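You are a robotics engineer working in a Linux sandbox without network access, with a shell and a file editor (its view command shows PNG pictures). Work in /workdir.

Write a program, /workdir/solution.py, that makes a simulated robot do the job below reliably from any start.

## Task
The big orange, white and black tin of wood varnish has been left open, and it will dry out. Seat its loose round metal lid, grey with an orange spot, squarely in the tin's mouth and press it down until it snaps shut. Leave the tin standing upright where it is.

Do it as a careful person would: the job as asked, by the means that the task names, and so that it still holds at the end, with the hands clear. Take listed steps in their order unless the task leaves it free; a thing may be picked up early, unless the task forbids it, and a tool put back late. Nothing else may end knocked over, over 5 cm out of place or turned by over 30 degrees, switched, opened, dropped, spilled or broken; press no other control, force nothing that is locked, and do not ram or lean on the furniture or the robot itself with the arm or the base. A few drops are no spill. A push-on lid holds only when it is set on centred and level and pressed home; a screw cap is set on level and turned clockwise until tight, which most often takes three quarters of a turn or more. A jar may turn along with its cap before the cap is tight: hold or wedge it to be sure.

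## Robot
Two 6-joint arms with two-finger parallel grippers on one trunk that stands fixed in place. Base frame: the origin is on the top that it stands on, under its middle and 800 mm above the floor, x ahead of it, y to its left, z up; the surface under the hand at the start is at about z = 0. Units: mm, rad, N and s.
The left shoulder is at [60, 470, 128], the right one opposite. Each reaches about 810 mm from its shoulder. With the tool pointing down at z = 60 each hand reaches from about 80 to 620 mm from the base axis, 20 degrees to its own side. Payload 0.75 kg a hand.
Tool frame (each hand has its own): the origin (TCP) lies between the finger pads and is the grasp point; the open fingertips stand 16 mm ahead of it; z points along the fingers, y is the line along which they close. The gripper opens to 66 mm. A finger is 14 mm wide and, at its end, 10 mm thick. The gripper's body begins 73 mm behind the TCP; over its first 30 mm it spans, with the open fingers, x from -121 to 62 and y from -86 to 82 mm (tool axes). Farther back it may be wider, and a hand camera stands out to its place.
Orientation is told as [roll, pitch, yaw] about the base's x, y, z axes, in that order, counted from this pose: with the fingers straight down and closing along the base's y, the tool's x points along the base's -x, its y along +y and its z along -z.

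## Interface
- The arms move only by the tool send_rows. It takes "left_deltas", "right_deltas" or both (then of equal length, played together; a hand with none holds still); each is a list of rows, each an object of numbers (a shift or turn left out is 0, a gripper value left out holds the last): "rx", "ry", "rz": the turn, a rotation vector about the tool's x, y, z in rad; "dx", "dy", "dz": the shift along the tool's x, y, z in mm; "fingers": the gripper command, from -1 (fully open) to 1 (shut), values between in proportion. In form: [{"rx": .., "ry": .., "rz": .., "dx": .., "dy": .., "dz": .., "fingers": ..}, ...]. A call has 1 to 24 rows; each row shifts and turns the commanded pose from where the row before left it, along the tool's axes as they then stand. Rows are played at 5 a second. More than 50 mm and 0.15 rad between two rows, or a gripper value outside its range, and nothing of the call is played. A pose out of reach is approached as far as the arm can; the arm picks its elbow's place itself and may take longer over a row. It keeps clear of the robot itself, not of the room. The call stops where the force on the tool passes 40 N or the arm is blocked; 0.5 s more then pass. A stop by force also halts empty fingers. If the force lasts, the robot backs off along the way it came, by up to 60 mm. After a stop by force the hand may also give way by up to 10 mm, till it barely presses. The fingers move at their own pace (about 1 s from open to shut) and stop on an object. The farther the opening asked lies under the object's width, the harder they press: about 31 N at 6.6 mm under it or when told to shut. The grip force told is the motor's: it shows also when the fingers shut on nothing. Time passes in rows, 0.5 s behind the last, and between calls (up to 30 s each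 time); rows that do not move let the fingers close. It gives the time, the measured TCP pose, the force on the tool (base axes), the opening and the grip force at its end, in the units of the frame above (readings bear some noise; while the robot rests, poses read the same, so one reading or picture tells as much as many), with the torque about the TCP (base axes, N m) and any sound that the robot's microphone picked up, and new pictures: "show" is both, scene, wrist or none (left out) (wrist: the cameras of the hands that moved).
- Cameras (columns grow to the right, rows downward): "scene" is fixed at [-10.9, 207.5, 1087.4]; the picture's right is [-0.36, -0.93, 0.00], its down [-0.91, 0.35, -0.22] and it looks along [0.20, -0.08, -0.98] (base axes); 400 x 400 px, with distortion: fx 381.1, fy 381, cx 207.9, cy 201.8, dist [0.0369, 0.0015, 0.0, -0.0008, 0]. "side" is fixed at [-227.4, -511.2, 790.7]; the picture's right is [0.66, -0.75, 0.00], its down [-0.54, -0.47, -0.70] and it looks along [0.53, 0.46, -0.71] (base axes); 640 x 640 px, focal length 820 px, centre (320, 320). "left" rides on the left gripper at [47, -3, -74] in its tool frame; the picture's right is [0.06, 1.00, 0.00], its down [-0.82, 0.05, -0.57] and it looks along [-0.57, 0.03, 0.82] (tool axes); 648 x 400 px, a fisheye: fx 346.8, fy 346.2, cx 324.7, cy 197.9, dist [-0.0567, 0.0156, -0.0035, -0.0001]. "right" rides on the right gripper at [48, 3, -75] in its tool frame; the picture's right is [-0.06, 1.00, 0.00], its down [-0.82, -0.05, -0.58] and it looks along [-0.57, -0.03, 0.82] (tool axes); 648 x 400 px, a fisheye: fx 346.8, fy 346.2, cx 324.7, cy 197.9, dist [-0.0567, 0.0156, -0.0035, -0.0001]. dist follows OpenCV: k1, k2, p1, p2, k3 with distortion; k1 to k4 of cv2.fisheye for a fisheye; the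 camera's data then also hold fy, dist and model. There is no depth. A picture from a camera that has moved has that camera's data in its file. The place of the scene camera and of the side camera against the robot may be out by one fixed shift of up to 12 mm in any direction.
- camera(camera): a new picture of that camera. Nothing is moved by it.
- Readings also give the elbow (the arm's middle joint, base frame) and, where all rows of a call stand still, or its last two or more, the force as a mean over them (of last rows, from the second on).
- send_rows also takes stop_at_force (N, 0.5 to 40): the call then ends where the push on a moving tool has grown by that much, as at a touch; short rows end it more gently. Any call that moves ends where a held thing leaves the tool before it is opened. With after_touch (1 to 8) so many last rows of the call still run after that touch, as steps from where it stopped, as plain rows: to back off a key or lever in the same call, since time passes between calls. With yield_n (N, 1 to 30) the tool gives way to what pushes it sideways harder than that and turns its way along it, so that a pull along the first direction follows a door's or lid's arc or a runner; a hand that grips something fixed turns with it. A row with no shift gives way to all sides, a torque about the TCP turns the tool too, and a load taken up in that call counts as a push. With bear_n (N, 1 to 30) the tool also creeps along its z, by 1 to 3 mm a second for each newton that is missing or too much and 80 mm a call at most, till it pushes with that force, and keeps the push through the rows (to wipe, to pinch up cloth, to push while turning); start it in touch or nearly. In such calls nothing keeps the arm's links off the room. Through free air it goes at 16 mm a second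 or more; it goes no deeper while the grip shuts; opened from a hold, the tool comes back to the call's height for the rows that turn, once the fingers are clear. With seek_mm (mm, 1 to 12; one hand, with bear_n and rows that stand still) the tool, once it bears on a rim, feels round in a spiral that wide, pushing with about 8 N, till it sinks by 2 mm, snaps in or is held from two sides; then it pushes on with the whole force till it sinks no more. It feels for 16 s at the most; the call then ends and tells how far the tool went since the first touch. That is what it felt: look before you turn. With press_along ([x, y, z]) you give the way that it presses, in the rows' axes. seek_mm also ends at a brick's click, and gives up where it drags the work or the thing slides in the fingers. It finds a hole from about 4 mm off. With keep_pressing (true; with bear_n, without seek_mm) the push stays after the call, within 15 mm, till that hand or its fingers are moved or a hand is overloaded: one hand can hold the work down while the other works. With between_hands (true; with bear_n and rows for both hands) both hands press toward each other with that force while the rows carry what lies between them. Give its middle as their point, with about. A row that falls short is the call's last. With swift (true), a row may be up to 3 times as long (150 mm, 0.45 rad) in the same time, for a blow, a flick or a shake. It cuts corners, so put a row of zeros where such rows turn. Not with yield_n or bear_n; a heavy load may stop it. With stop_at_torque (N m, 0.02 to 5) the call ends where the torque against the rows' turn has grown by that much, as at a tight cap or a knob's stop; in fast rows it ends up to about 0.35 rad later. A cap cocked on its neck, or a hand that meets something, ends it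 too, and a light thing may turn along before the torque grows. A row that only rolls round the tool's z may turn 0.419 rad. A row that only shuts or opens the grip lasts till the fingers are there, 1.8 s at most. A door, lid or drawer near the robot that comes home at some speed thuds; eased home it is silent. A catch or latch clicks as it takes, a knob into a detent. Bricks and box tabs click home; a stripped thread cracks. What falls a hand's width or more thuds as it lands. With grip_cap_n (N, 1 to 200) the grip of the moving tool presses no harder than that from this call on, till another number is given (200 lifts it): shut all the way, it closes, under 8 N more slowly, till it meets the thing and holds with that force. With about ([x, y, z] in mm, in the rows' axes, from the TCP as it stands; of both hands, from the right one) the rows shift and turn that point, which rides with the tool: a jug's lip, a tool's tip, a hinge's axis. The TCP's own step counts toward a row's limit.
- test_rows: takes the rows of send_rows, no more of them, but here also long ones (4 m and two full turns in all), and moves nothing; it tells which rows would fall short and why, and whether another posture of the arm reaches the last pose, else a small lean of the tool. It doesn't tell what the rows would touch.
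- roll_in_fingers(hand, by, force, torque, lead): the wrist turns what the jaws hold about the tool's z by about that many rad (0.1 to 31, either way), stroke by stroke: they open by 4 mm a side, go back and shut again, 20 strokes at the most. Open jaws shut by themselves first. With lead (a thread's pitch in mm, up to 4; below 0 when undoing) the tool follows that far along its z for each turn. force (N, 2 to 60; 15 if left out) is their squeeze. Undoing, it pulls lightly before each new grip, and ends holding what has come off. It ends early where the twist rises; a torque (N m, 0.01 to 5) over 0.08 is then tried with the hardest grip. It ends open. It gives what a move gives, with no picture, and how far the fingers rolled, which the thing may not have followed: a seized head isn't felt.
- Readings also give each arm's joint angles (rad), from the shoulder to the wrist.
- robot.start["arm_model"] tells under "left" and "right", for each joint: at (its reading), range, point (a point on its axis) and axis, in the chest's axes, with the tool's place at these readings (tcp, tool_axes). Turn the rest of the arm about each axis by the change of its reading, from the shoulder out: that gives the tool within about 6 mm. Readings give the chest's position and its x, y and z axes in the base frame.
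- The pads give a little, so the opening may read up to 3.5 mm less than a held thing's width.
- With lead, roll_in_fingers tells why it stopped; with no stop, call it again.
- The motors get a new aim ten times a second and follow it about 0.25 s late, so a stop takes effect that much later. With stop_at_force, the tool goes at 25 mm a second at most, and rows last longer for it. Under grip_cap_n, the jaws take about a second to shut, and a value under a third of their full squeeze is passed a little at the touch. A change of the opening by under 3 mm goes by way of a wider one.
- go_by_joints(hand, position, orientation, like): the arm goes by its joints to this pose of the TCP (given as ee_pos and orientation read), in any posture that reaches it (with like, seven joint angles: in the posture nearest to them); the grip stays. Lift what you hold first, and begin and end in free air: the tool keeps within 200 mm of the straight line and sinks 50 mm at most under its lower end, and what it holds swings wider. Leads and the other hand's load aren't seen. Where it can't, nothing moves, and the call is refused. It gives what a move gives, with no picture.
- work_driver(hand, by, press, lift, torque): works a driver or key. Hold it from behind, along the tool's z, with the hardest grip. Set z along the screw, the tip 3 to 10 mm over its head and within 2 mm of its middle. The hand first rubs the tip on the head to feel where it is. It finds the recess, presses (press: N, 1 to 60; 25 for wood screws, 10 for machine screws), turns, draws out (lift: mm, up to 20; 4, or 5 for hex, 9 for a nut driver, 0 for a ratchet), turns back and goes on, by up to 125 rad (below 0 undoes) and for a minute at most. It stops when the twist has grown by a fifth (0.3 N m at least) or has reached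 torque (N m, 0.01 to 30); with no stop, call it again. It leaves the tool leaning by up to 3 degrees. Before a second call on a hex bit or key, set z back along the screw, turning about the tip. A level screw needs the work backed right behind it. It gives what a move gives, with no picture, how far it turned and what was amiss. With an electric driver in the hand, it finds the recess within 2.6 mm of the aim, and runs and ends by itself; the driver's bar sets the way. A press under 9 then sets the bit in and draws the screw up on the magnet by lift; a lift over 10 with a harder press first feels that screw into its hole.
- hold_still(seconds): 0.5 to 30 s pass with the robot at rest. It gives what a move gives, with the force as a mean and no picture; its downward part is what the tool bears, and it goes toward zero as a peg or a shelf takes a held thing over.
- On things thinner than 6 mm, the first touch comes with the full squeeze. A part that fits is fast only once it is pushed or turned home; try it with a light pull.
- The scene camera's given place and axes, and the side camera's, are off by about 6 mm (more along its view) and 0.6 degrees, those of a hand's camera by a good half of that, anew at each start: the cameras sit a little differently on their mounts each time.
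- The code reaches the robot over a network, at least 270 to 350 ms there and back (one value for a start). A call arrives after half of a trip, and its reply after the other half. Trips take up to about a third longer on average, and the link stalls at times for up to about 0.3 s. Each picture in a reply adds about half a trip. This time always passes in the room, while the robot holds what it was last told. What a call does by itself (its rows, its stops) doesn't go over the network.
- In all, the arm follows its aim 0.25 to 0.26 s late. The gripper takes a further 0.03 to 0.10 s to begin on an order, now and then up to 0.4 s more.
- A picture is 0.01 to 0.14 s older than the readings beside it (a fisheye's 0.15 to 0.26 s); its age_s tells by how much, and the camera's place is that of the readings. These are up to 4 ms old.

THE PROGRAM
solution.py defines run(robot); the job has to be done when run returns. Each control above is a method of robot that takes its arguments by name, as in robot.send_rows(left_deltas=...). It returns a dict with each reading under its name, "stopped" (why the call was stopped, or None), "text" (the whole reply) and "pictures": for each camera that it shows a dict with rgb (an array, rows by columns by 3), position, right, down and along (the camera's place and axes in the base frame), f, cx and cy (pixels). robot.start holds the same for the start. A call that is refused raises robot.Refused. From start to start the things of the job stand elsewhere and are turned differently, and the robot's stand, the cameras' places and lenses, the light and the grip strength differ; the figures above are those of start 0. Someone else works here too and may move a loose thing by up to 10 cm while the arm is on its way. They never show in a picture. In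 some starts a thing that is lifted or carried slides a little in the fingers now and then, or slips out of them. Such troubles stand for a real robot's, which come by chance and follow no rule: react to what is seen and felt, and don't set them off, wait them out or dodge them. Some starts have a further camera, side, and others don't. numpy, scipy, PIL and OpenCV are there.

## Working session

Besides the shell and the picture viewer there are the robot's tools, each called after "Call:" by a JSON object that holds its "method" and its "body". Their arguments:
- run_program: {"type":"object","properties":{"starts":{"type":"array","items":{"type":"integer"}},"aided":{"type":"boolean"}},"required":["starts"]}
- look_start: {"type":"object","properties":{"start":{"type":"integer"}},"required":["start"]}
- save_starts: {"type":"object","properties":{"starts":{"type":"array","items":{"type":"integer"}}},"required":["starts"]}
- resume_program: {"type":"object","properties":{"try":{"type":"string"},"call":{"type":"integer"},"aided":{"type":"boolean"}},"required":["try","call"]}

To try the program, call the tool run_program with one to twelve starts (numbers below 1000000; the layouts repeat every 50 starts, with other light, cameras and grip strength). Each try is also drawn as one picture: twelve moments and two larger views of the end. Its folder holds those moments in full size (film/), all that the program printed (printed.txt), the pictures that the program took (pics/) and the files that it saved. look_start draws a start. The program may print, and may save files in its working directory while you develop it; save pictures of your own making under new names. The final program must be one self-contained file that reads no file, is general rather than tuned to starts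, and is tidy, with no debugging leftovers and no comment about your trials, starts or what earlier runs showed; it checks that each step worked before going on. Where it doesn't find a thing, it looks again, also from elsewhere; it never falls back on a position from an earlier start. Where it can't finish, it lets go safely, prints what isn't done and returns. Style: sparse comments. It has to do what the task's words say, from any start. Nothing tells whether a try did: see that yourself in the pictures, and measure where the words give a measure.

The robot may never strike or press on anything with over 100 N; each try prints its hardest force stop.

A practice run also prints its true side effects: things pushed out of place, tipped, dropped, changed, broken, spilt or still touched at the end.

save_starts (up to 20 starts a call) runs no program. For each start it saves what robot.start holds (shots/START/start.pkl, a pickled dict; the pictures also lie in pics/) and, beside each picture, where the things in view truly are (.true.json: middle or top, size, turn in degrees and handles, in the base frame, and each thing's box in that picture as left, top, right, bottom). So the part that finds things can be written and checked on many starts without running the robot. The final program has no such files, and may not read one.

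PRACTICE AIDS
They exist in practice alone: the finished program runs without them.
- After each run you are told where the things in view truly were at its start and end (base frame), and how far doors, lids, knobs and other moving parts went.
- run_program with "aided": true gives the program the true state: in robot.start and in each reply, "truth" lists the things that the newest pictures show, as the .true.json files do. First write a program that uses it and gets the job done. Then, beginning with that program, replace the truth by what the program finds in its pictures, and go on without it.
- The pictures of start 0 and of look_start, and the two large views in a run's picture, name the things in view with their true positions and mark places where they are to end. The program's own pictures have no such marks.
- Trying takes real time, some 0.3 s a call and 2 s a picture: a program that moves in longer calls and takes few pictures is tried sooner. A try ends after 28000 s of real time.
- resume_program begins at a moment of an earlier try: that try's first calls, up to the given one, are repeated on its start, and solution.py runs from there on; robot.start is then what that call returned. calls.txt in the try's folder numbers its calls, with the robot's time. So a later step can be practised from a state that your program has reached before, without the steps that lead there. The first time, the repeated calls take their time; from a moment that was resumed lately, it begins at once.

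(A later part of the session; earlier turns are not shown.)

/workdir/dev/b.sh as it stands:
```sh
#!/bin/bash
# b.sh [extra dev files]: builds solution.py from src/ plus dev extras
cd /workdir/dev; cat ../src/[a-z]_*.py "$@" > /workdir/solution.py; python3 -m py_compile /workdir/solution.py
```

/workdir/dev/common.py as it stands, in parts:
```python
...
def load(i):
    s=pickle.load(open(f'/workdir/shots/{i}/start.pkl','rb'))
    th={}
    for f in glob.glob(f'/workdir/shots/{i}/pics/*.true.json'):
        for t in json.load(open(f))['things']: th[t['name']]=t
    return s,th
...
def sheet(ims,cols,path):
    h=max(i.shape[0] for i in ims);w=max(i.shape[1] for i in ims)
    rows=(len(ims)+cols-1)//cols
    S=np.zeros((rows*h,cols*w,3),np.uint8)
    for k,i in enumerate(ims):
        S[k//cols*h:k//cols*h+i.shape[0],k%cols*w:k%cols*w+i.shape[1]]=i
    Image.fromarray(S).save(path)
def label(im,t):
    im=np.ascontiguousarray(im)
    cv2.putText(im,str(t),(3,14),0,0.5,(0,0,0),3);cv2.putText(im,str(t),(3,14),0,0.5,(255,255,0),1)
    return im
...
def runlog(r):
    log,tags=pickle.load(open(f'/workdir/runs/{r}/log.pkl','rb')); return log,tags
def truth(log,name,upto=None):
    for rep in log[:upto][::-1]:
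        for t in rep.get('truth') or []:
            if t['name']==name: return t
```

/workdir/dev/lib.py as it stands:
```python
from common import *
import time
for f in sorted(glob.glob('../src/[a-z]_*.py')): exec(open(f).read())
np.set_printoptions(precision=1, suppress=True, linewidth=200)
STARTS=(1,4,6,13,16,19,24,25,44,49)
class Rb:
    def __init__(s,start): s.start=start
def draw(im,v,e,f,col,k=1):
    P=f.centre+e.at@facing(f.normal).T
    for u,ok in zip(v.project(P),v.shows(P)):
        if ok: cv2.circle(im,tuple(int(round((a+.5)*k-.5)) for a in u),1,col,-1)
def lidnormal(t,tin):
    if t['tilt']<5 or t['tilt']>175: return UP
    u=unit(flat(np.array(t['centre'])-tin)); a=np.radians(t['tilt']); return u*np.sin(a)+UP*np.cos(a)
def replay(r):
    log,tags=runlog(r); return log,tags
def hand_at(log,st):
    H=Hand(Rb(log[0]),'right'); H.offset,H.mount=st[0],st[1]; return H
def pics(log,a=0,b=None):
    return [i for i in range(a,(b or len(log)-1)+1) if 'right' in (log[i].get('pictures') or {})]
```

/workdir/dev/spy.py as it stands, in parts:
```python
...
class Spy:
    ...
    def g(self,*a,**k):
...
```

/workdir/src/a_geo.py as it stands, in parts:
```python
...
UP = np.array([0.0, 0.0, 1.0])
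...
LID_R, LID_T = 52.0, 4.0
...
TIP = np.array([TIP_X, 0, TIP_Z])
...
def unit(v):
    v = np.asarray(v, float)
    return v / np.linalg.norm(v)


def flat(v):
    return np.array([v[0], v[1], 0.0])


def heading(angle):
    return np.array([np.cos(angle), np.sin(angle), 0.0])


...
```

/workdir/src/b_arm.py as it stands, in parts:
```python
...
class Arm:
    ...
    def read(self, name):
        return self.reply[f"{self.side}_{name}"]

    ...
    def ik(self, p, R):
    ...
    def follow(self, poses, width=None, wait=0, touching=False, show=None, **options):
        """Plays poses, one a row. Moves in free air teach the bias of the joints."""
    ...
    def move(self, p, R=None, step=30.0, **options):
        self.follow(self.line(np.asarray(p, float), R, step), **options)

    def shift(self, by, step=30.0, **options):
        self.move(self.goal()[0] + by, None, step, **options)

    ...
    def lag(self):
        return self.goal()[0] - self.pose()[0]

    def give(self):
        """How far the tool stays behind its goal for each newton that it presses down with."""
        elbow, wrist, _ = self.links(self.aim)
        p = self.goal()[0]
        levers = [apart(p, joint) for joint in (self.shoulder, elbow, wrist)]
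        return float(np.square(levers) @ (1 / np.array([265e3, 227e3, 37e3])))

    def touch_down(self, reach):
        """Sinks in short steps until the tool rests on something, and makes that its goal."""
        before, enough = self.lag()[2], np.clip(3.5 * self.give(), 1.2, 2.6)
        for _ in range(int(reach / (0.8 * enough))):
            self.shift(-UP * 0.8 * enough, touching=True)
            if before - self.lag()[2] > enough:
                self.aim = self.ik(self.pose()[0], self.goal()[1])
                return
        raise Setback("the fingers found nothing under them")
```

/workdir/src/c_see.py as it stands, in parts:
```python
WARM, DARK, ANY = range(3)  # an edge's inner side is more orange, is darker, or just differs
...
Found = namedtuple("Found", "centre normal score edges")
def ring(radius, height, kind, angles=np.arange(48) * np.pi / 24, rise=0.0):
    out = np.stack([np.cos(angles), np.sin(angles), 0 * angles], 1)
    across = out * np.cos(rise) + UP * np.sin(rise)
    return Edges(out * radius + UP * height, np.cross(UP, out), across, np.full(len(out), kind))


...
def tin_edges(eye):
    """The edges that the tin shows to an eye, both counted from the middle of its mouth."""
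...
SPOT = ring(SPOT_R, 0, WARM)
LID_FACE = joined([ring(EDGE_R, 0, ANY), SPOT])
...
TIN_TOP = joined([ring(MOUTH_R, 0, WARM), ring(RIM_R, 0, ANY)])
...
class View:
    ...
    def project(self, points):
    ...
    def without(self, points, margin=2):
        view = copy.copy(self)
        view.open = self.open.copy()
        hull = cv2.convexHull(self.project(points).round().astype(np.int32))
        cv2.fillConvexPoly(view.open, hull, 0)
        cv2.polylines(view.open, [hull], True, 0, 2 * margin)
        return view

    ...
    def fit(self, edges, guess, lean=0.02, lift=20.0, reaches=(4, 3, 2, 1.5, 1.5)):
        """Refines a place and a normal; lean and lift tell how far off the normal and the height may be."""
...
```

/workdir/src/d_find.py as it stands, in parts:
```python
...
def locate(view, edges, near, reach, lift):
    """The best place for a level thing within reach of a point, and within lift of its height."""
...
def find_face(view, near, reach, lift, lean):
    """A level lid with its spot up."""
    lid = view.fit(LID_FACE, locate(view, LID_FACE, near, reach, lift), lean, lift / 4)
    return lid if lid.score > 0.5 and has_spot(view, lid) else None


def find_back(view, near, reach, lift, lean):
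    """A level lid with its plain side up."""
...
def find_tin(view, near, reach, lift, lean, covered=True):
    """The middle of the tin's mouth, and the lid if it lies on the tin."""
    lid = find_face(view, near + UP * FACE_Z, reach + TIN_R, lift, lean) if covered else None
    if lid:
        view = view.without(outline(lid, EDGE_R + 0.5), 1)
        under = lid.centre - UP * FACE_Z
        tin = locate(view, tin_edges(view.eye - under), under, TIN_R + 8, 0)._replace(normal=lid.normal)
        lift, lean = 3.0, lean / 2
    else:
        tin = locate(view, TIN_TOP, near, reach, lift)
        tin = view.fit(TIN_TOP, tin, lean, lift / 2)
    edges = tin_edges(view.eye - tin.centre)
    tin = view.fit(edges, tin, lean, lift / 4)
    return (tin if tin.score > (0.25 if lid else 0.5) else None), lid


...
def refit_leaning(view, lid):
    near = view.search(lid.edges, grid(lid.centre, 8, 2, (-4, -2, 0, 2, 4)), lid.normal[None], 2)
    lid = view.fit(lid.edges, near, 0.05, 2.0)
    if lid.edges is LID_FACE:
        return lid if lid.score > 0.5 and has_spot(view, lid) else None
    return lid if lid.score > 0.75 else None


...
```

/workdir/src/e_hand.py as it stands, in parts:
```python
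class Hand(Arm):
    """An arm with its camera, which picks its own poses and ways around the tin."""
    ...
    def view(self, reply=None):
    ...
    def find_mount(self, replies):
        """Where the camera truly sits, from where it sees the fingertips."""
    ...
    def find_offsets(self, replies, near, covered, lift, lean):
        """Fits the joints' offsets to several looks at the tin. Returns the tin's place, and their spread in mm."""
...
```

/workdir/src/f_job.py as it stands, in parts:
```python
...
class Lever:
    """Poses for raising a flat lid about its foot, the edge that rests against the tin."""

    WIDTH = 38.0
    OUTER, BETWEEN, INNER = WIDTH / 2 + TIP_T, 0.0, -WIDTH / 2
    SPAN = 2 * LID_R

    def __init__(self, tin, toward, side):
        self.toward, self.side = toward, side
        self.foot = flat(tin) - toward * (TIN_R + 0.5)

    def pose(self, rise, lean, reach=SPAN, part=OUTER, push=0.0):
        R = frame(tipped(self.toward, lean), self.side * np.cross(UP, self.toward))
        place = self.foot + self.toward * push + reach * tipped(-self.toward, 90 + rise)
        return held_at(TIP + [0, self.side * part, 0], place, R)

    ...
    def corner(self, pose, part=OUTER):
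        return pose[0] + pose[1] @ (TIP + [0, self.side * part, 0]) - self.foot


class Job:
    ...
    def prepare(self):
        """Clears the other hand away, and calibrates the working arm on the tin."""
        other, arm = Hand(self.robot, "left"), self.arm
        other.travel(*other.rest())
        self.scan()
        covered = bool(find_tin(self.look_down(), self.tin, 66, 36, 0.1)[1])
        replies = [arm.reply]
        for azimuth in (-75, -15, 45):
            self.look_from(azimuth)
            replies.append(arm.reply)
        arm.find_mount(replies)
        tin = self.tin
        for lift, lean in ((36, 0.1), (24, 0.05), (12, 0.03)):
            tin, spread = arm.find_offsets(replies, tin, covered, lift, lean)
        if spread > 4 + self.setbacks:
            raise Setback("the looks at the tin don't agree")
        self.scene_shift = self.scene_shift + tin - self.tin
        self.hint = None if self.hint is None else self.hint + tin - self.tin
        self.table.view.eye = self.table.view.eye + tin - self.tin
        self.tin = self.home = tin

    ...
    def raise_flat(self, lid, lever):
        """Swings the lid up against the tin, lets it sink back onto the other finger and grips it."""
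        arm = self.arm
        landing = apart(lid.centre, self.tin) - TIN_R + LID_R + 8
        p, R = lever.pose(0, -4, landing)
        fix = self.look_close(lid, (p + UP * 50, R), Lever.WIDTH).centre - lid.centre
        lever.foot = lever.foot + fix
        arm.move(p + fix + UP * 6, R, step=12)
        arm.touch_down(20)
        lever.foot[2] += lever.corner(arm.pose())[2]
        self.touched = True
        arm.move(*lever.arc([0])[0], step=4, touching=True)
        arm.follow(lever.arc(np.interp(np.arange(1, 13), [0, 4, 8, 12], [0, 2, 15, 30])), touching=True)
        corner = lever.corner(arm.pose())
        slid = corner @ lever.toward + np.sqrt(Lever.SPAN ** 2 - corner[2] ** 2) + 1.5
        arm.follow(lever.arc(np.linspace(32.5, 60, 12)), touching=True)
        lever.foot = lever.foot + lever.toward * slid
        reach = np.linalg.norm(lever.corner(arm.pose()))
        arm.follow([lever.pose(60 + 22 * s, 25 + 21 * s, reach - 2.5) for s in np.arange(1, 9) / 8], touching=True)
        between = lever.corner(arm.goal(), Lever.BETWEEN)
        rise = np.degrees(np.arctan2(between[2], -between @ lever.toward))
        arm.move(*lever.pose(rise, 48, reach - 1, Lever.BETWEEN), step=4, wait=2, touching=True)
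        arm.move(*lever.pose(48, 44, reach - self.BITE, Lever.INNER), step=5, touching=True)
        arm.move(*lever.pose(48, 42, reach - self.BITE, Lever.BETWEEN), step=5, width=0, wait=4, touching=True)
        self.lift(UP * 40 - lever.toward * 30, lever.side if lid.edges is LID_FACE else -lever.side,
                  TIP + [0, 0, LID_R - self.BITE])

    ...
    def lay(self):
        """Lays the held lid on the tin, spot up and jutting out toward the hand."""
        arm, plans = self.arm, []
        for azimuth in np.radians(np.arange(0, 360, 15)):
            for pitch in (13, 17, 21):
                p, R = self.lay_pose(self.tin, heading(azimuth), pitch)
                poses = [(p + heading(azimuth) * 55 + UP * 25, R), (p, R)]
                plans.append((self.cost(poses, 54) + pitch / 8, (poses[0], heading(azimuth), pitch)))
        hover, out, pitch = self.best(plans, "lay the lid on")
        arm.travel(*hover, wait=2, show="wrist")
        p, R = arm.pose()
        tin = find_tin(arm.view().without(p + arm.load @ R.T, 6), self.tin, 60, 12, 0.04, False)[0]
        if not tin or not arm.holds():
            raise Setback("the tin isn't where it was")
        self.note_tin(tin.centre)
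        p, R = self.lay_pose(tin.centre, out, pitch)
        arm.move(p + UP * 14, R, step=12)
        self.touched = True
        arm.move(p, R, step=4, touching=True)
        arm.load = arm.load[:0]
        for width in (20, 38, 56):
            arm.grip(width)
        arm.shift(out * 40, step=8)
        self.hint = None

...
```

View /workdir/dev/v.png

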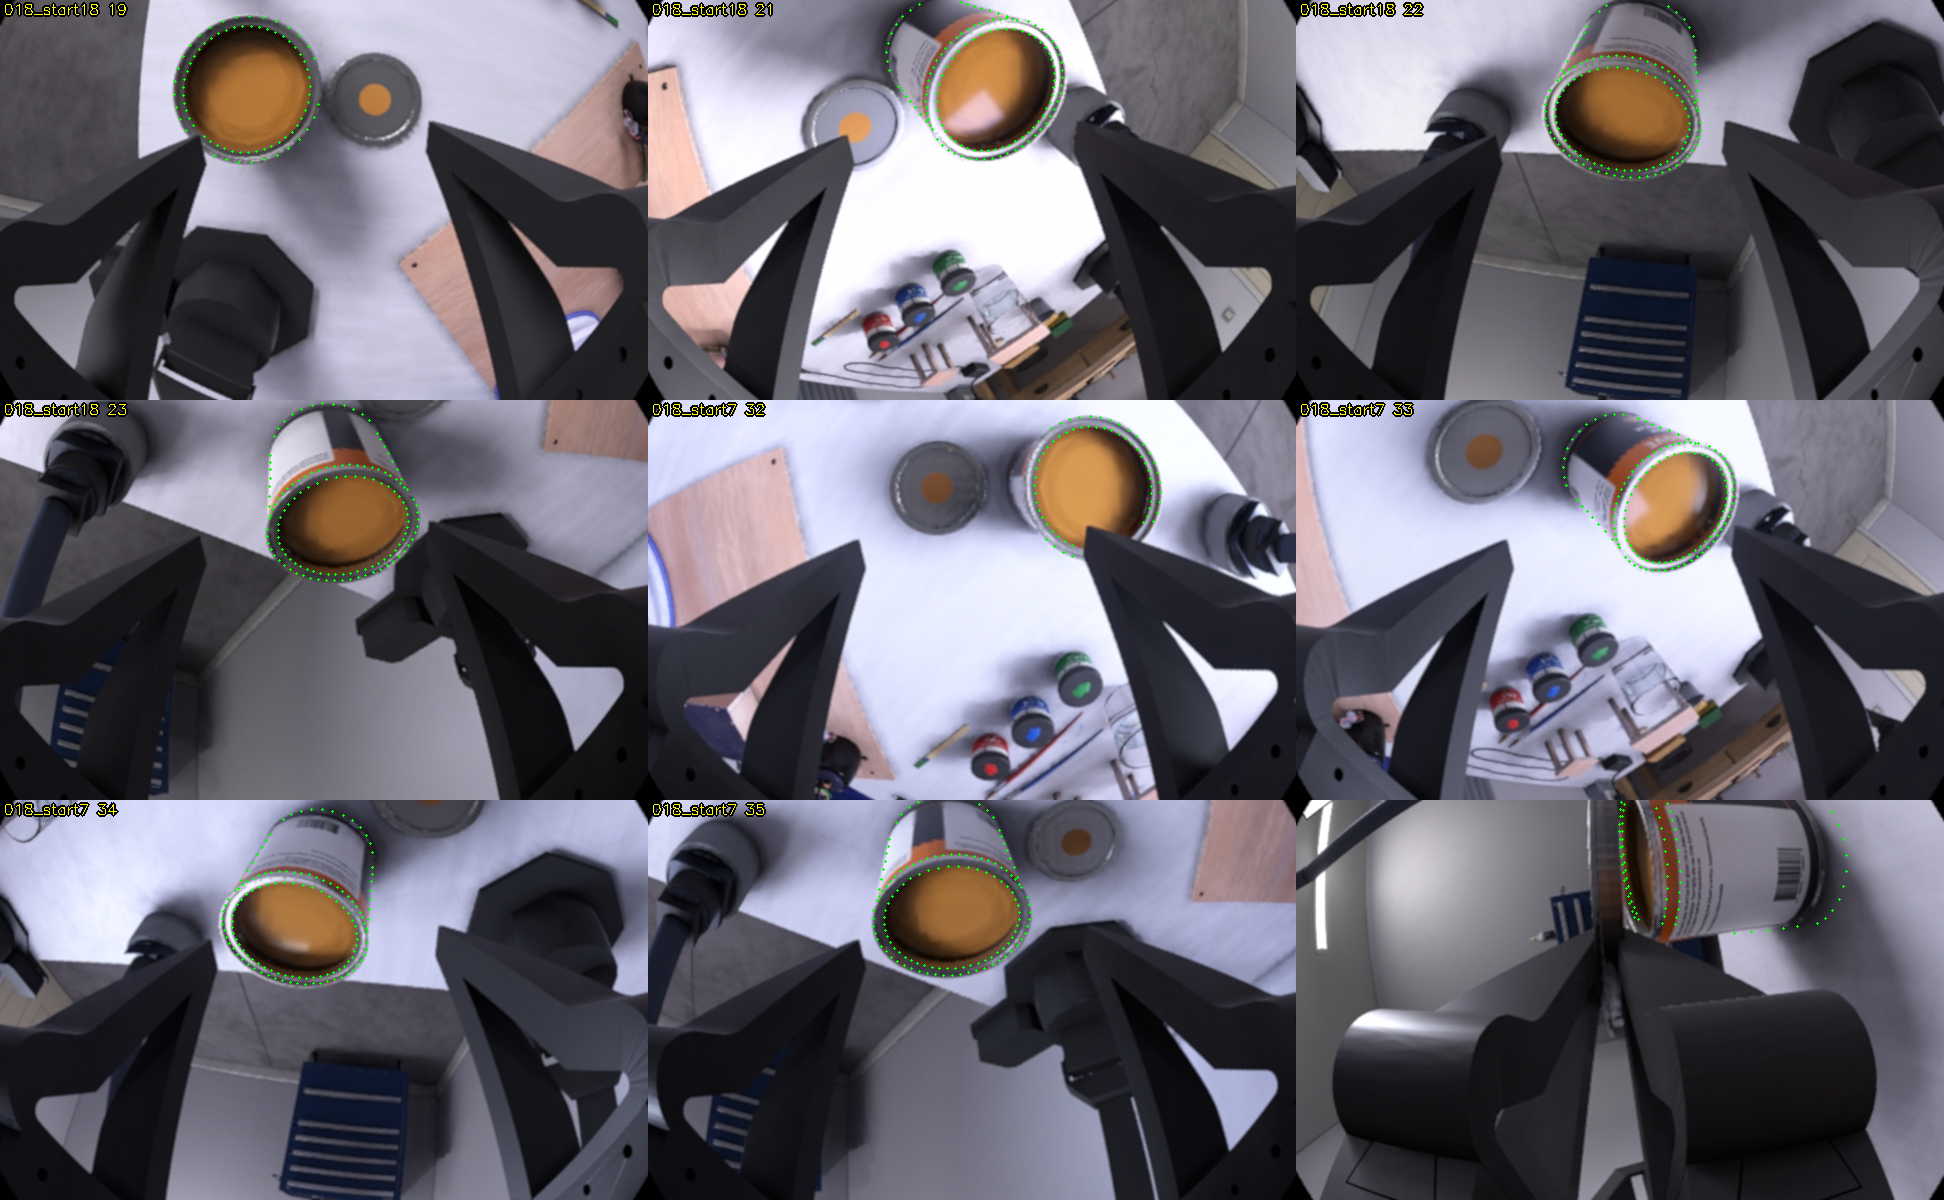

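```bash
cd /workdir/dev; cat > tr.py <<'EOF'
from lib import *
import sys
# tr.py run stage [nth]: trace of a stage
r,stage=sys.argv[1:3]; log,tags=runlog(r)
for t in [t for t in tags if t[0]==stage][int(sys.argv[3]) if len(sys.argv)>3 else 0:][:1]:
    H=hand_at(log,t[3]); T0=np.array(truth(log,'wood varnish tin',t[1])['centre']); L0=np.array(truth(log,'lid',t[1])['centre'])
    u=unit(flat(T0-L0)); v=np.cross(UP,u); M=np.array([u,v,UP]); O=flat(T0)
    print('u',u,'tin',T0,'mine',t[3][2])
    for i in range(t[1],t[2]+1):
        rep=log[i]
        if 'right_ee_pos' not in rep: continue
        p,R=H.pose(rep); th={x['name']:x for x in rep.get('truth') or []}; L=th.get('lid'); T=th.get('wood varnish tin')
        print(i,'%.1f'%rep['time_s'],'tip',M@(p+R@TIP-flat(t[3][2])),'z',M@R[:,2]*57.3,'op %.1f f %.0f'%(rep['right_opening'],rep['right_finger_force']),'F',M@rep['right_ft_force'],'| lid',(M@(L['centre']-O),L['tilt']) if L else '','tin',(M@(T['centre']-O),T.get('tilt')) if T else '')
EOF
python3 tr.py 018_start7 drag;python3 tr.py 018_start7 raise_flat; python3 tr.py 018_start18 raise_flat
cat > l16.py <<'EOF'
from lib import *
for r in ('018_start18','018_start7'):
    log,tags=runlog(r); n=[t for t in tags if t[0]=='prepare'][0]; H=Hand(Rb(log[0]),'right'); reps=[log[i] for i in pics(log,n[1],n[2])]
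    tin=flat(truth(log,'wood varnish tin',3)['centre'])+UP*117
    print(find_tin(H.view(reps[0]),tin,66,36,.1)[1]); H.find_mount(reps)
    for lift,lean in ((36,.1),(24,.05),(12,.03),(12,.03)):
        tin,sp=H.find_offsets(reps,tin,False,lift,lean); print(np.degrees(H.offset),tin,sp)
        for rep in reps:
            f,_=find_tin(H.view(rep),tin,30,12,.04,False); print('     ',f.centre-tin,np.degrees(f.normal[:2]),end='')
        print()
EOF
python3 l16.py
```

```text
u [-0.6  0.8  0. ] tin [ 118. -207.   59.] mine [ 113.1 -209.7  117. ]
38 139.4 tip [-129.2    0.8   34.1] z [ 23.4  -1.  -52.3] op 0.1 f 19 F [ 0.7 -2.3  6.9] | lid (array([-127.8,    0. ,    2. ]), 0) tin (array([ 0.,  0., 59.]), 0)
39 140.7 tip [-129.5    0.4   15.9] z [ 23.6  -0.7 -52.2] op 0.1 f 19 F [ 0.5 -2.7  7. ] | lid (array([-127.8,    0. ,    2. ]), 0) tin (array([ 0.,  0., 59.]), 0)
40 141.7 tip [-128.8    1.4   13.8] z [ 23.3  -0.6 -52.3] op 0.1 f 19 F [-2.  -1.7  6.6] | lid (array([-127.8,    0. ,    2. ]), 0) tin (array([ 0.,  0., 59.]), 0)
41 142.8 tip [-128.4    2.5   11.7] z [ 23.2  -0.5 -52.4] op 0.1 f 20 F [-3.1 -1.4  7.7] | lid (array([-127.8,    0. ,    2. ]), 0) tin (array([ 0.,  0., 59.]), 0)
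42 143.8 tip [-127.9    2.8   10.6] z [ 23.2  -0.5 -52.4] op 0.1 f 18 F [-1.3 -1.6  9.2] | lid (array([-127.8,    0. ,    2. ]), 0) tin (array([ 0.,  0., 59.]), 0)
43 144.9 tip [-127.8    2.7   10.2] z [ 23.2  -0.5 -52.4] op 0.1 f 18 F [-0.8 -1.  13.2] | lid (array([-127.8,    0. ,    2. ]), 0) tin (array([ 0.,  0., 59.]), 0)
44 145.9 tip [-127.9    2.3    9.7] z [ 23.3  -0.6 -52.4] op 0.1 f 18 F [-4.   0.6 17.4] | lid (array([-127.8,    0. ,    2. ]), 0) tin (array([ 0.,  0., 59.]), 0)
45 146.9 tip [-127.6    1.9    9.2] z [ 23.3  -0.8 -52.3] op 0.1 f 19 F [-2.5  3.3 21.8] | lid (array([-127. ,   -0.6,    2. ]), 0) tin (array([ 0.,  0., 59.]), 0)
46 148.6 tip [-112.2   -2.1    9.9] z [ 23.1  -1.8 -52.4] op 0.1 f 19 F [-7.2 -9.7  5.2] | lid (array([-112.4,   -5. ,    2. ]), 0) tin (array([ 0.,  0., 59.]), 0)
47 150.2 tip [-110.4    1.2   37.2] z [ 23.   -0.6 -52.5] op 0.1 f 19 F [ -1.2   0.3 -11.6] | lid (array([-111.1,   -3.5,    2. ]), 0) tin (array([ 0.,  0., 59.]), 0)
u [-0.7  0.7  0. ] tin [ 118. -207.   59.] mine [ 113.2 -209.8  117. ]
49 162.5 tip [-197.4    4.6   54.6] z [ -3.8   0.3 -57.2] op 38.1 f 0 F [-1.3 -0.1  7. ] | lid (array([-111.2,    0. ,    2. ]), 0) tin (array([ 0.,  0., 59.]), 0)
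50 164.3 tip [-195.    -5.1    7.1] z [ -4.   -0.1 -57.2] op 38.1 f 0 F [-1.6 -2.4  7.7] | lid (array([-111.2,    0. ,    2. ]), 0) tin (array([ 0.,  0., 59.]), 0)
51 165.4 tip [-195.5   -5.2    4.9] z [ -4.   -0.2 -57.2] op 38.3 f 0 F [ 2.4  2.  19.6] | lid (array([-111.2,    0. ,    2. ]), 0) tin (array([ 0.,  0., 59.]), 0)
52 166.4 tip [-195.4   -5.2    4.7] z [ -3.9  -0.2 -57.2] op 38.1 f 0 F [ 2.5  5.7 31.4] | lid (array([-111.2,    0. ,    2. ]), 0) tin (array([ 0.,  0., 59.]), 0)
53 167.5 tip [-195.3   -5.3    4.6] z [ -3.9  -0.4 -57.2] op 38.1 f 0 F [ 2.5  9.6 38.2] | lid (array([-111.2,    0. ,    2. ]), 0) tin (array([ 0.,  0., 59.]), 0)
54 168.6 tip [-195.4   -5.4    4.5] z [ -3.9  -0.4 -57.2] op 38.1 f 0 F [ 4.3 13.4 42.2] | lid (array([-111.2,    0. ,    2. ]), 0) tin (array([ 0.,  0., 59.]), 0)
55 170.7 tip [-182.1   -6.1    5.2] z [ -4.8  -0.4 -57.1] op 35.5 f 0 F [-11.4  -3.    4.9] | lid (array([-103.4,   -0.3,    2. ]), 0) tin (array([ 0.7, -0.7, 59. ]), 0)
56 173.9 tip [-154.8   -8.6   56.6] z [ -4.6  -0.6 -57.1] op 36.9 f 0 F [-6.2 -0.5 -9.4] | lid (array([-82.1,  -0.5,  27. ]), 29) tin (array([14.9,  0.1, 59. ]), 0)
57 177.2 tip [-109.    -8.7   76. ] z [ 24.1  -0.4 -52. ] op 38.0 f 0 F [ 2.8 -0.3  4.8] | lid (array([-61.5,  -1.4,  46. ]), 62) tin (array([16.3,  0.2, 59. ]), 0)
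58 179.6 tip [-72.2 -11.3  72.7] z [ 41.2  -1.3 -39.8] op 38.0 f 0 F [ 1.7 -1.7  4.2] | lid (array([-45.8,  -3.3,  51. ]), 81) tin (array([16.3,  0.2, 59. ]), 0)
59 181.7 tip [-79.  -10.4  87.9] z [ 42.2  -1.7 -38.7] op 38.0 f 0 F [ 1.8 -1.2 -9.1] | lid (array([-50.2,  -2.2,  50. ]), 76) tin (array([16.3,  0.2, 59. ]), 0)
60 183.8 tip [-75.9  -9.7  68.3] z [ 39.5  -0.8 -41.5] op 38.4 f 0 F [-1.7 -1.2  6.5] | lid (array([-48.7,  -3.5,  51. ]), 79) tin (array([16.3,  0.2, 59. ]), 0)
61 186.2 tip [-89.7  -8.2  54.3] z [ 38.4  -1.1 -42.5] op 0.0 f 17 F [-0.9 -3.4  6. ] | lid (array([-69.9,  -3.3,  40. ]), 50) tin (array([16.3,  0.2, 59. ]), 0)
62 188.7 tip [-118.8   -8.7   97.5] z [ 38.1  -1.4 -42.8] op 0.0 f 17 F [  2.4  -0.6 -10.6] | lid (array([-91.9,  -3.8,   2. ]), 0) tin (array([16.3,  0.2, 59. ]), 0)
u [-1.  0.  0.] tin [  91. -203.   59.] mine [  94.6 -208.   117. ]
26 101.2 tip [-197.4    1.8   49.2] z [ -3.8   0.4 -57.2] op 38.1 f 0 F [-1.5 -2.   7. ] | lid (array([-109.,   -0.,    2.]), 0) tin (array([ 0.,  0., 59.]), 0)
27 103.0 tip [-198.3   -0.5    8.6] z [ -3.7   0.1 -57.2] op 38.1 f 0 F [-1.7 -3.1  6.7] | lid (array([-109.,   -0.,    2.]), 0) tin (array([ 0.,  0., 59.]), 0)
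28 104.0 tip [-199.2   -0.     6.8] z [ -4.    0.3 -57.2] op 38.1 f 0 F [-2.  -1.4  5.8] | lid (array([-109.,   -0.,    2.]), 0) tin (array([ 0.,  0., 59.]), 0)
29 105.0 tip [-198.7   -0.7    5.3] z [ -4.    0.3 -57.2] op 38.1 f 0 F [-2.5 -1.5  8.2] | lid (array([-109.,   -0.,    2.]), 0) tin (array([ 0.,  0., 59.]), 0)
30 106.0 tip [-198.9   -0.7    5.2] z [ -4.    0.3 -57.2] op 38.2 f 0 F [-2.9 -2.2 16.2] | lid (array([-109.,   -0.,    2.]), 0) tin (array([ 0.,  0., 59.]), 0)
31 107.8 tip [-184.3   -1.     7.5] z [ -4.7  -0.4 -57.1] op 37.7 f 0 F [-12.7  -9.4  -1.8] | lid (array([-100. ,    1.2,    2. ]), 1) tin (array([ 4. ,  0.1, 59. ]), 0)
32 110.9 tip [-159.4   -3.3   62. ] z [ -4.9  -0.9 -57.1] op 37.7 f 0 F [-4.1  0.9 -5.6] | lid (array([-85. ,   0.4,  29. ]), 32) tin (array([12. ,  0.2, 59. ]), 0)
33 114.1 tip [-116.5   -4.4   83.4] z [ 23.4  -0.7 -52.3] op 38.0 f 0 F [3.8 6.6 3.4] | lid (array([-64. ,  -0.2,  47. ]), 62) tin (array([14. ,  0.3, 59. ]), 0)
34 116.5 tip [-77.1  -3.3  86.5] z [ 41.3  -0.6 -39.7] op 38.5 f 3 F [-1.8 -1.9  9.9] | lid (array([-47. ,   1.1,  52. ]), 82) tin (array([14. ,  0.3, 59. ]), 0)
35 118.5 tip [-83.2  -2.5  96.8] z [ 42.4  -0.  -38.5] op 38.0 f 0 F [10.7  7.9 -0.9] | lid (array([-69.9,  -4.3,  44. ]), 58) tin (array([14. ,  0.3, 59. ]), 0)
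36 120.3 tip [-84.4  -1.9  75.1] z [ 39.7   0.2 -41.3] op 38.0 f 0 F [-3.4 -1.9  3.7] | lid (array([-76.9,  -4.4,  39. ]), 47) tin (array([14. ,  0.3, 59. ]), 0)
37 122.7 tip [-98.   -2.2  64.3] z [ 38.4   0.  -42.6] op 2.4 f 32 F [10.5  7.9  4.9] | lid (array([-76.9,  -5.4,  39. ]), 48) tin (array([17. ,  0.3, 59. ]), 0)
38 125.2 tip [-128.8   -2.4  104.3] z [ 38.   -0.3 -42.9] op 2.2 f 33 F [ 9.2  5.4 -3.6] | lid (array([-108.9,   -6. ,   79. ]), 49) tin (array([17. ,  0.3, 59. ]), 0)
None
[ 0.1  0.1 -0.6 -0.5 -0.   2.8] [  87.2 -201.9  117. ] 5.184273566982728
      [-2.5 -1.1  1.8] [ 4.5 -1.4]      [ 0.5  3.8 -1.5] [-2.9  0.6]      [0.6 0.7 3.1] [ 1.9 -1.3]      [ 0.2 -0.6  1.4] [ 2.6 -0.9]
[ 0.  -0.2 -0.5 -1.5  0.1  4. ] [  91.1 -204.5  117. ] 6.681300376410135
      [-1.5 -0.5  1.5] [ 3.8 -1.3]      [0.1 0.9 0.4] [ 0.2 -1.4]      [ -2.9   1.2 -10.1] [-5.5  1.3]      [0.4 0.4 1.9] [ 1.3 -0.6]
[ 0.1 -0.1 -0.5 -1.8  0.2  3.4] [  91.3 -206.4  117. ] 7.12035273159759
      [-0.8 -0.6  0.2] [ 3.6 -0.2]      [-0.6  0.8 -0.4] [-0.5 -0.9]      [0.9 0.3 0.9] [ 1.  -0.4]      [1.5 0.8 1.6] [ 1.2 -0.4]
[-0.  -0.1 -0.5 -2.2  0.2  3.9] [  93.7 -207.   117. ] 1.2072413558519128
      [-0.5 -0.2  0.5] [ 2.8 -0.5]      [-0.7  0.5 -1.9] [-0.2 -1.1]      [1.  0.2 0.3] [ 0.7 -0. ]      [1.2 1.3 1.3] [ 0.7 -0.2]
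None
[ 0.1  0.1 -0.8  1.4  2.8  1.9] [ 105.3 -204.   117. ] 5.564268466593705
      [-1.4 -2.6  1.9] [ 2.2 -0.1]      [1.4 3.9 3.4] [ 1.5 -1.3]      [0.9 1.8 1.9] [ 1.5 -0.5]      [ 0.1 -0.2  1.8] [ 2.1 -0.4]
[ 0.1  0.1 -0.9  1.3  2.8  1.8] [ 106.  -203.6  117. ] 5.982078856393146
      [-1.5 -2.7  1.9] [ 2.2 -0.1]      [1.2 3.4 3.3] [ 1.3 -1.3]      [0.8 1.5 1.9] [ 1.4 -0.5]      [-0.1 -0.3  1.7] [ 2.  -0.5]
[-0.  -0.4 -0.7  0.1  2.3  2.1] [ 112.6 -205.7  117. ] 2.194547163145585
      [-0.2 -2.3  0.5] [ 0.5 -0.3]      [-0.5  0.6 -1.3] [ 0.1 -0.3]      [ 0.7  0.8 -0.8] [ 0.2 -0. ]      [0.2 1.3 1. ] [ 0.4 -0.7]
[-0.  -0.4 -0.7  0.2  2.3  2. ] [ 112.3 -205.8  117. ] 2.2064539496645796
      [-0.2 -2.3  0.5] [ 0.8 -0.2]      [-0.5  0.8 -1.3] [ 0.1 -0.4]      [ 0.8  0.8 -0.8] [ 0.2 -0. ]      [0.3 1.3 1.1] [ 0.5 -0.8]
```

```bash
cd /workdir/dev; cat > cl.py <<'EOF'
from lib import *
import sys
ims=[]
for r in sys.argv[1:]:
    log,tags=runlog(r)
    for t in [t for t in tags if t[0]=='look_close']:
        H=hand_at(log,t[3]); i=t[2]; v=H.view(log[i]); L=truth(log,'lid',i+1); T=flat(truth(log,'wood varnish tin',i+1)['centre'])
        c=np.array(L['centre'])-T+flat(t[3][2])+UP; n=lidnormal(L,T)
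        if L['tilt']>170: f=find_back(v,c,20,12,.02)
        elif L['tilt']<5: f=find_face(v,c,20,12,.02)
        else: f=refit_leaning(v,Found(c,n,0,LID_FACE))
        im=cv2.resize(log[i]['pictures']['right']['rgb'],None,fx=2,fy=2,interpolation=cv2.INTER_CUBIC); im[cv2.resize(v.open,None,fx=2,fy=2)<.5]//=2
        if f:
            draw(im,v,f.edges,f,(0,255,0),2); print(r,i,f.centre-c,np.degrees(f.normal-n),'%.2f'%f.score,end=' ')
            if f.edges is LID_FACE: g=v.fit(SPOT,f,.005,20); print('spot only',g.centre-c,end='')
            print()
        u=np.clip((v.project(c)*2).astype(int),[330,280],[1296-330,800-280]); ims.append(label(im[u[1]-280:u[1]+280,u[0]-330:u[0]+330],f'{r} {i}'))
sheet(ims,3,'v.png')
EOF
rm -f v.png; python3 cl.py 018_start7 018_start18 018_start44
```

```text
018_start7 49 [ 2.8  6.1 -1.3] [ 0.5  0.7 -0. ] 0.92 spot only [ 2.7  6.7 -2.3]
018_start18 26 [1.8 1.6 2.3] [ 0.9 -0.  -0. ] 0.88 spot only [2.  1.7 2.5]
018_start44 13 [ 1.8 -2.3  0.5] [-0.1 -1.3 -0. ] 0.75 spot only [ 1.8 -2.2  0.3]
```

View /workdir/dev/v.png

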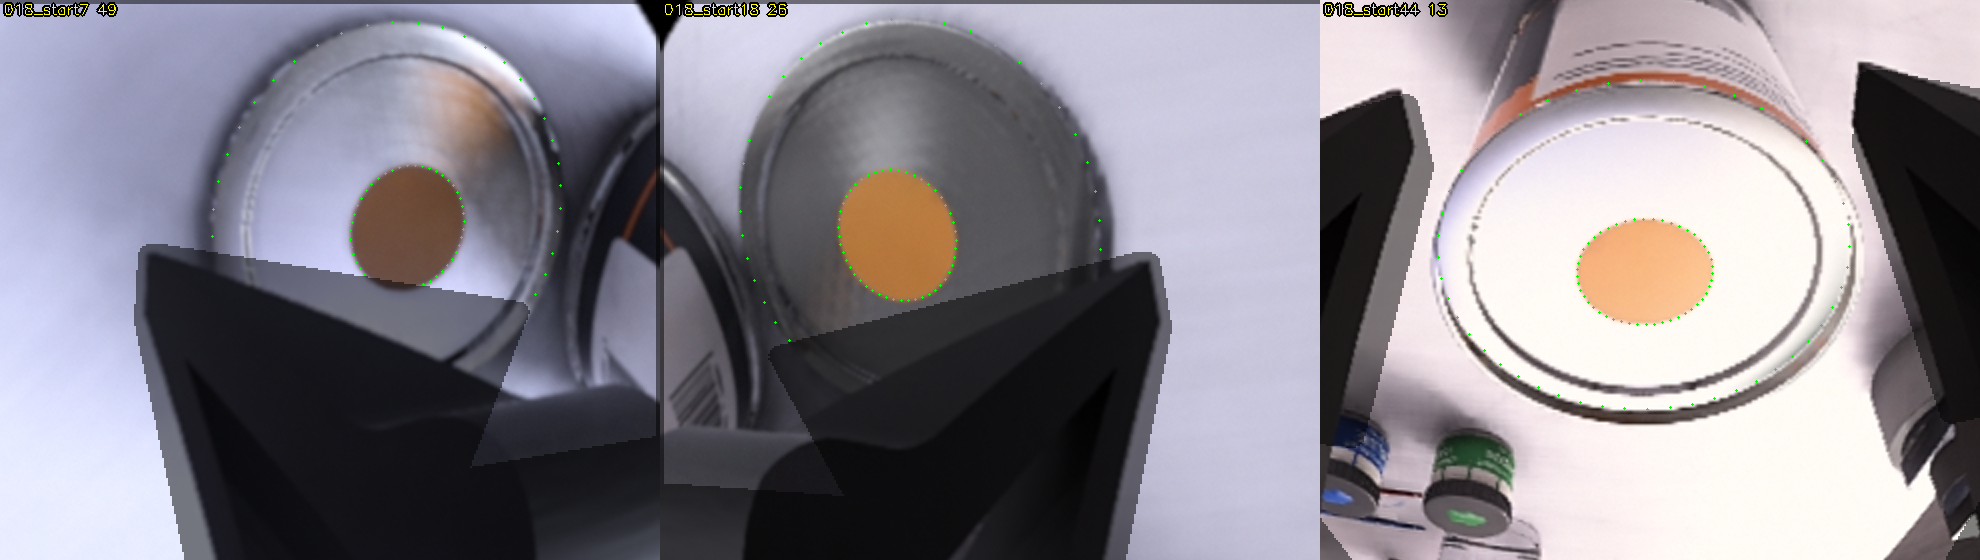

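```bash
cd /workdir/src; cat > ../dev/ed.py <<'EOF'
def sub(p,a,b,n=1):
    p='/workdir/src/'+p; s=open(p).read(); assert s.count(a)==n,(p,a,s.count(a)); open(p,'w').write(s.replace(a,b))
def between(p,a,b,new):
    p='/workdir/src/'+p; s=open(p).read(); i=s.index(a); j=s.index(b,i) if b else len(s); open(p,'w').write(s[:i]+new+s[j:])
EOF
cd ../dev; python3 - <<'EOF'
from ed import *
between('b_arm.py','        before, enough =','                self.aim = self.ik(self.pose()','''        enough = np.clip(3.5 * self.give(), 1.2, 2.6)
        lags, forces = [self.lag()[2]], [self.read("ft_force")[2]]
        for _ in range(int(reach / (0.8 * enough))):
            self.shift(-UP * 0.8 * enough, touching=True)
            lags.append(self.lag()[2])
            forces.append(self.read("ft_force")[2])
            if max(lags) - lags[-1] > enough or forces[-1] - np.median(forces[:-1]) > 7:
''')
sub('d_find.py','''        tin = locate(view, TIN_TOP, near, reach, lift)
        tin = view.fit(TIN_TOP, tin, lean, lift / 2)
''','''        edges = TIN_TOP if unit(view.eye - near)[2] > 0.6 else tin_edges(view.eye - near)
        tin = view.fit(edges, locate(view, edges, near, reach, lift), lean, lift / 2)
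''')
sub('f_job.py','((36, 0.1), (24, 0.05), (12, 0.03))','((36, 0.1), (12, 0.04), (12, 0.03), (12, 0.03))')
sub('f_job.py','WIDTH = 38.0','WIDTH = 48.0')
sub('f_job.py','p + fix + UP * 6','p + fix + UP * 9')
between('f_job.py','        reach = np.linalg.norm(lever.corner','        self.lift(UP * 40','''        reach = min(np.linalg.norm(lever.corner(arm.pose())), Lever.SPAN) - 2.5
        arm.follow([lever.pose(60 + 22 * s, 25 + 21 * s, reach) for s in np.arange(1, 9) / 8])
        for _ in range(2):
            arm.move(*lever.pose(65, 48, Lever.SPAN + 1, Lever.BETWEEN), step=4, wait=1)
        arm.move(*lever.pose(48, 44, Lever.SPAN - self.BITE, Lever.INNER), step=5)
        arm.move(*lever.pose(48, 42, Lever.SPAN - self.BITE, Lever.BETWEEN), step=5, width=0, wait=4, touching=True)
''')
sub('f_job.py','p + heading(azimuth) * 55 + UP * 25','p + heading(azimuth) * 55 + UP * 45 + R[:, 0] * 15')
EOF
cat > l17.py <<'EOF'
from lib import *
log,tags=runlog('018_start18')
for t in [t for t in tags if t[0]=='lay']:
    H=hand_at(log,t[3]); i=t[2]; v=H.view(log[i]); p,R=H.pose(log[i]); load=TIP+[0,0,30]+ring(LID_R,0,ANY).at[:,[0,2,1]]
    f,_=find_tin(v.without(p+load@R.T,6),t[3][2],60,12,.04,False); print(f and (f.centre-t[3][2],f.score,np.degrees(f.normal[:2])))
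EOF
python3 l17.py; ./b.sh spy.py
```

```text
(array([-30.1,   6.2,  -4.1]), np.float64(0.5054383226620254), array([-0.9, -0.5]))
(array([-25.3,   3.1,  -2.7]), np.float64(0.5455460114912554), array([-1.2,  0.1]))
(array([-29.6,   5.7,  -4. ]), np.float64(0.536716050999139), array([-0.6, -0.4]))
```

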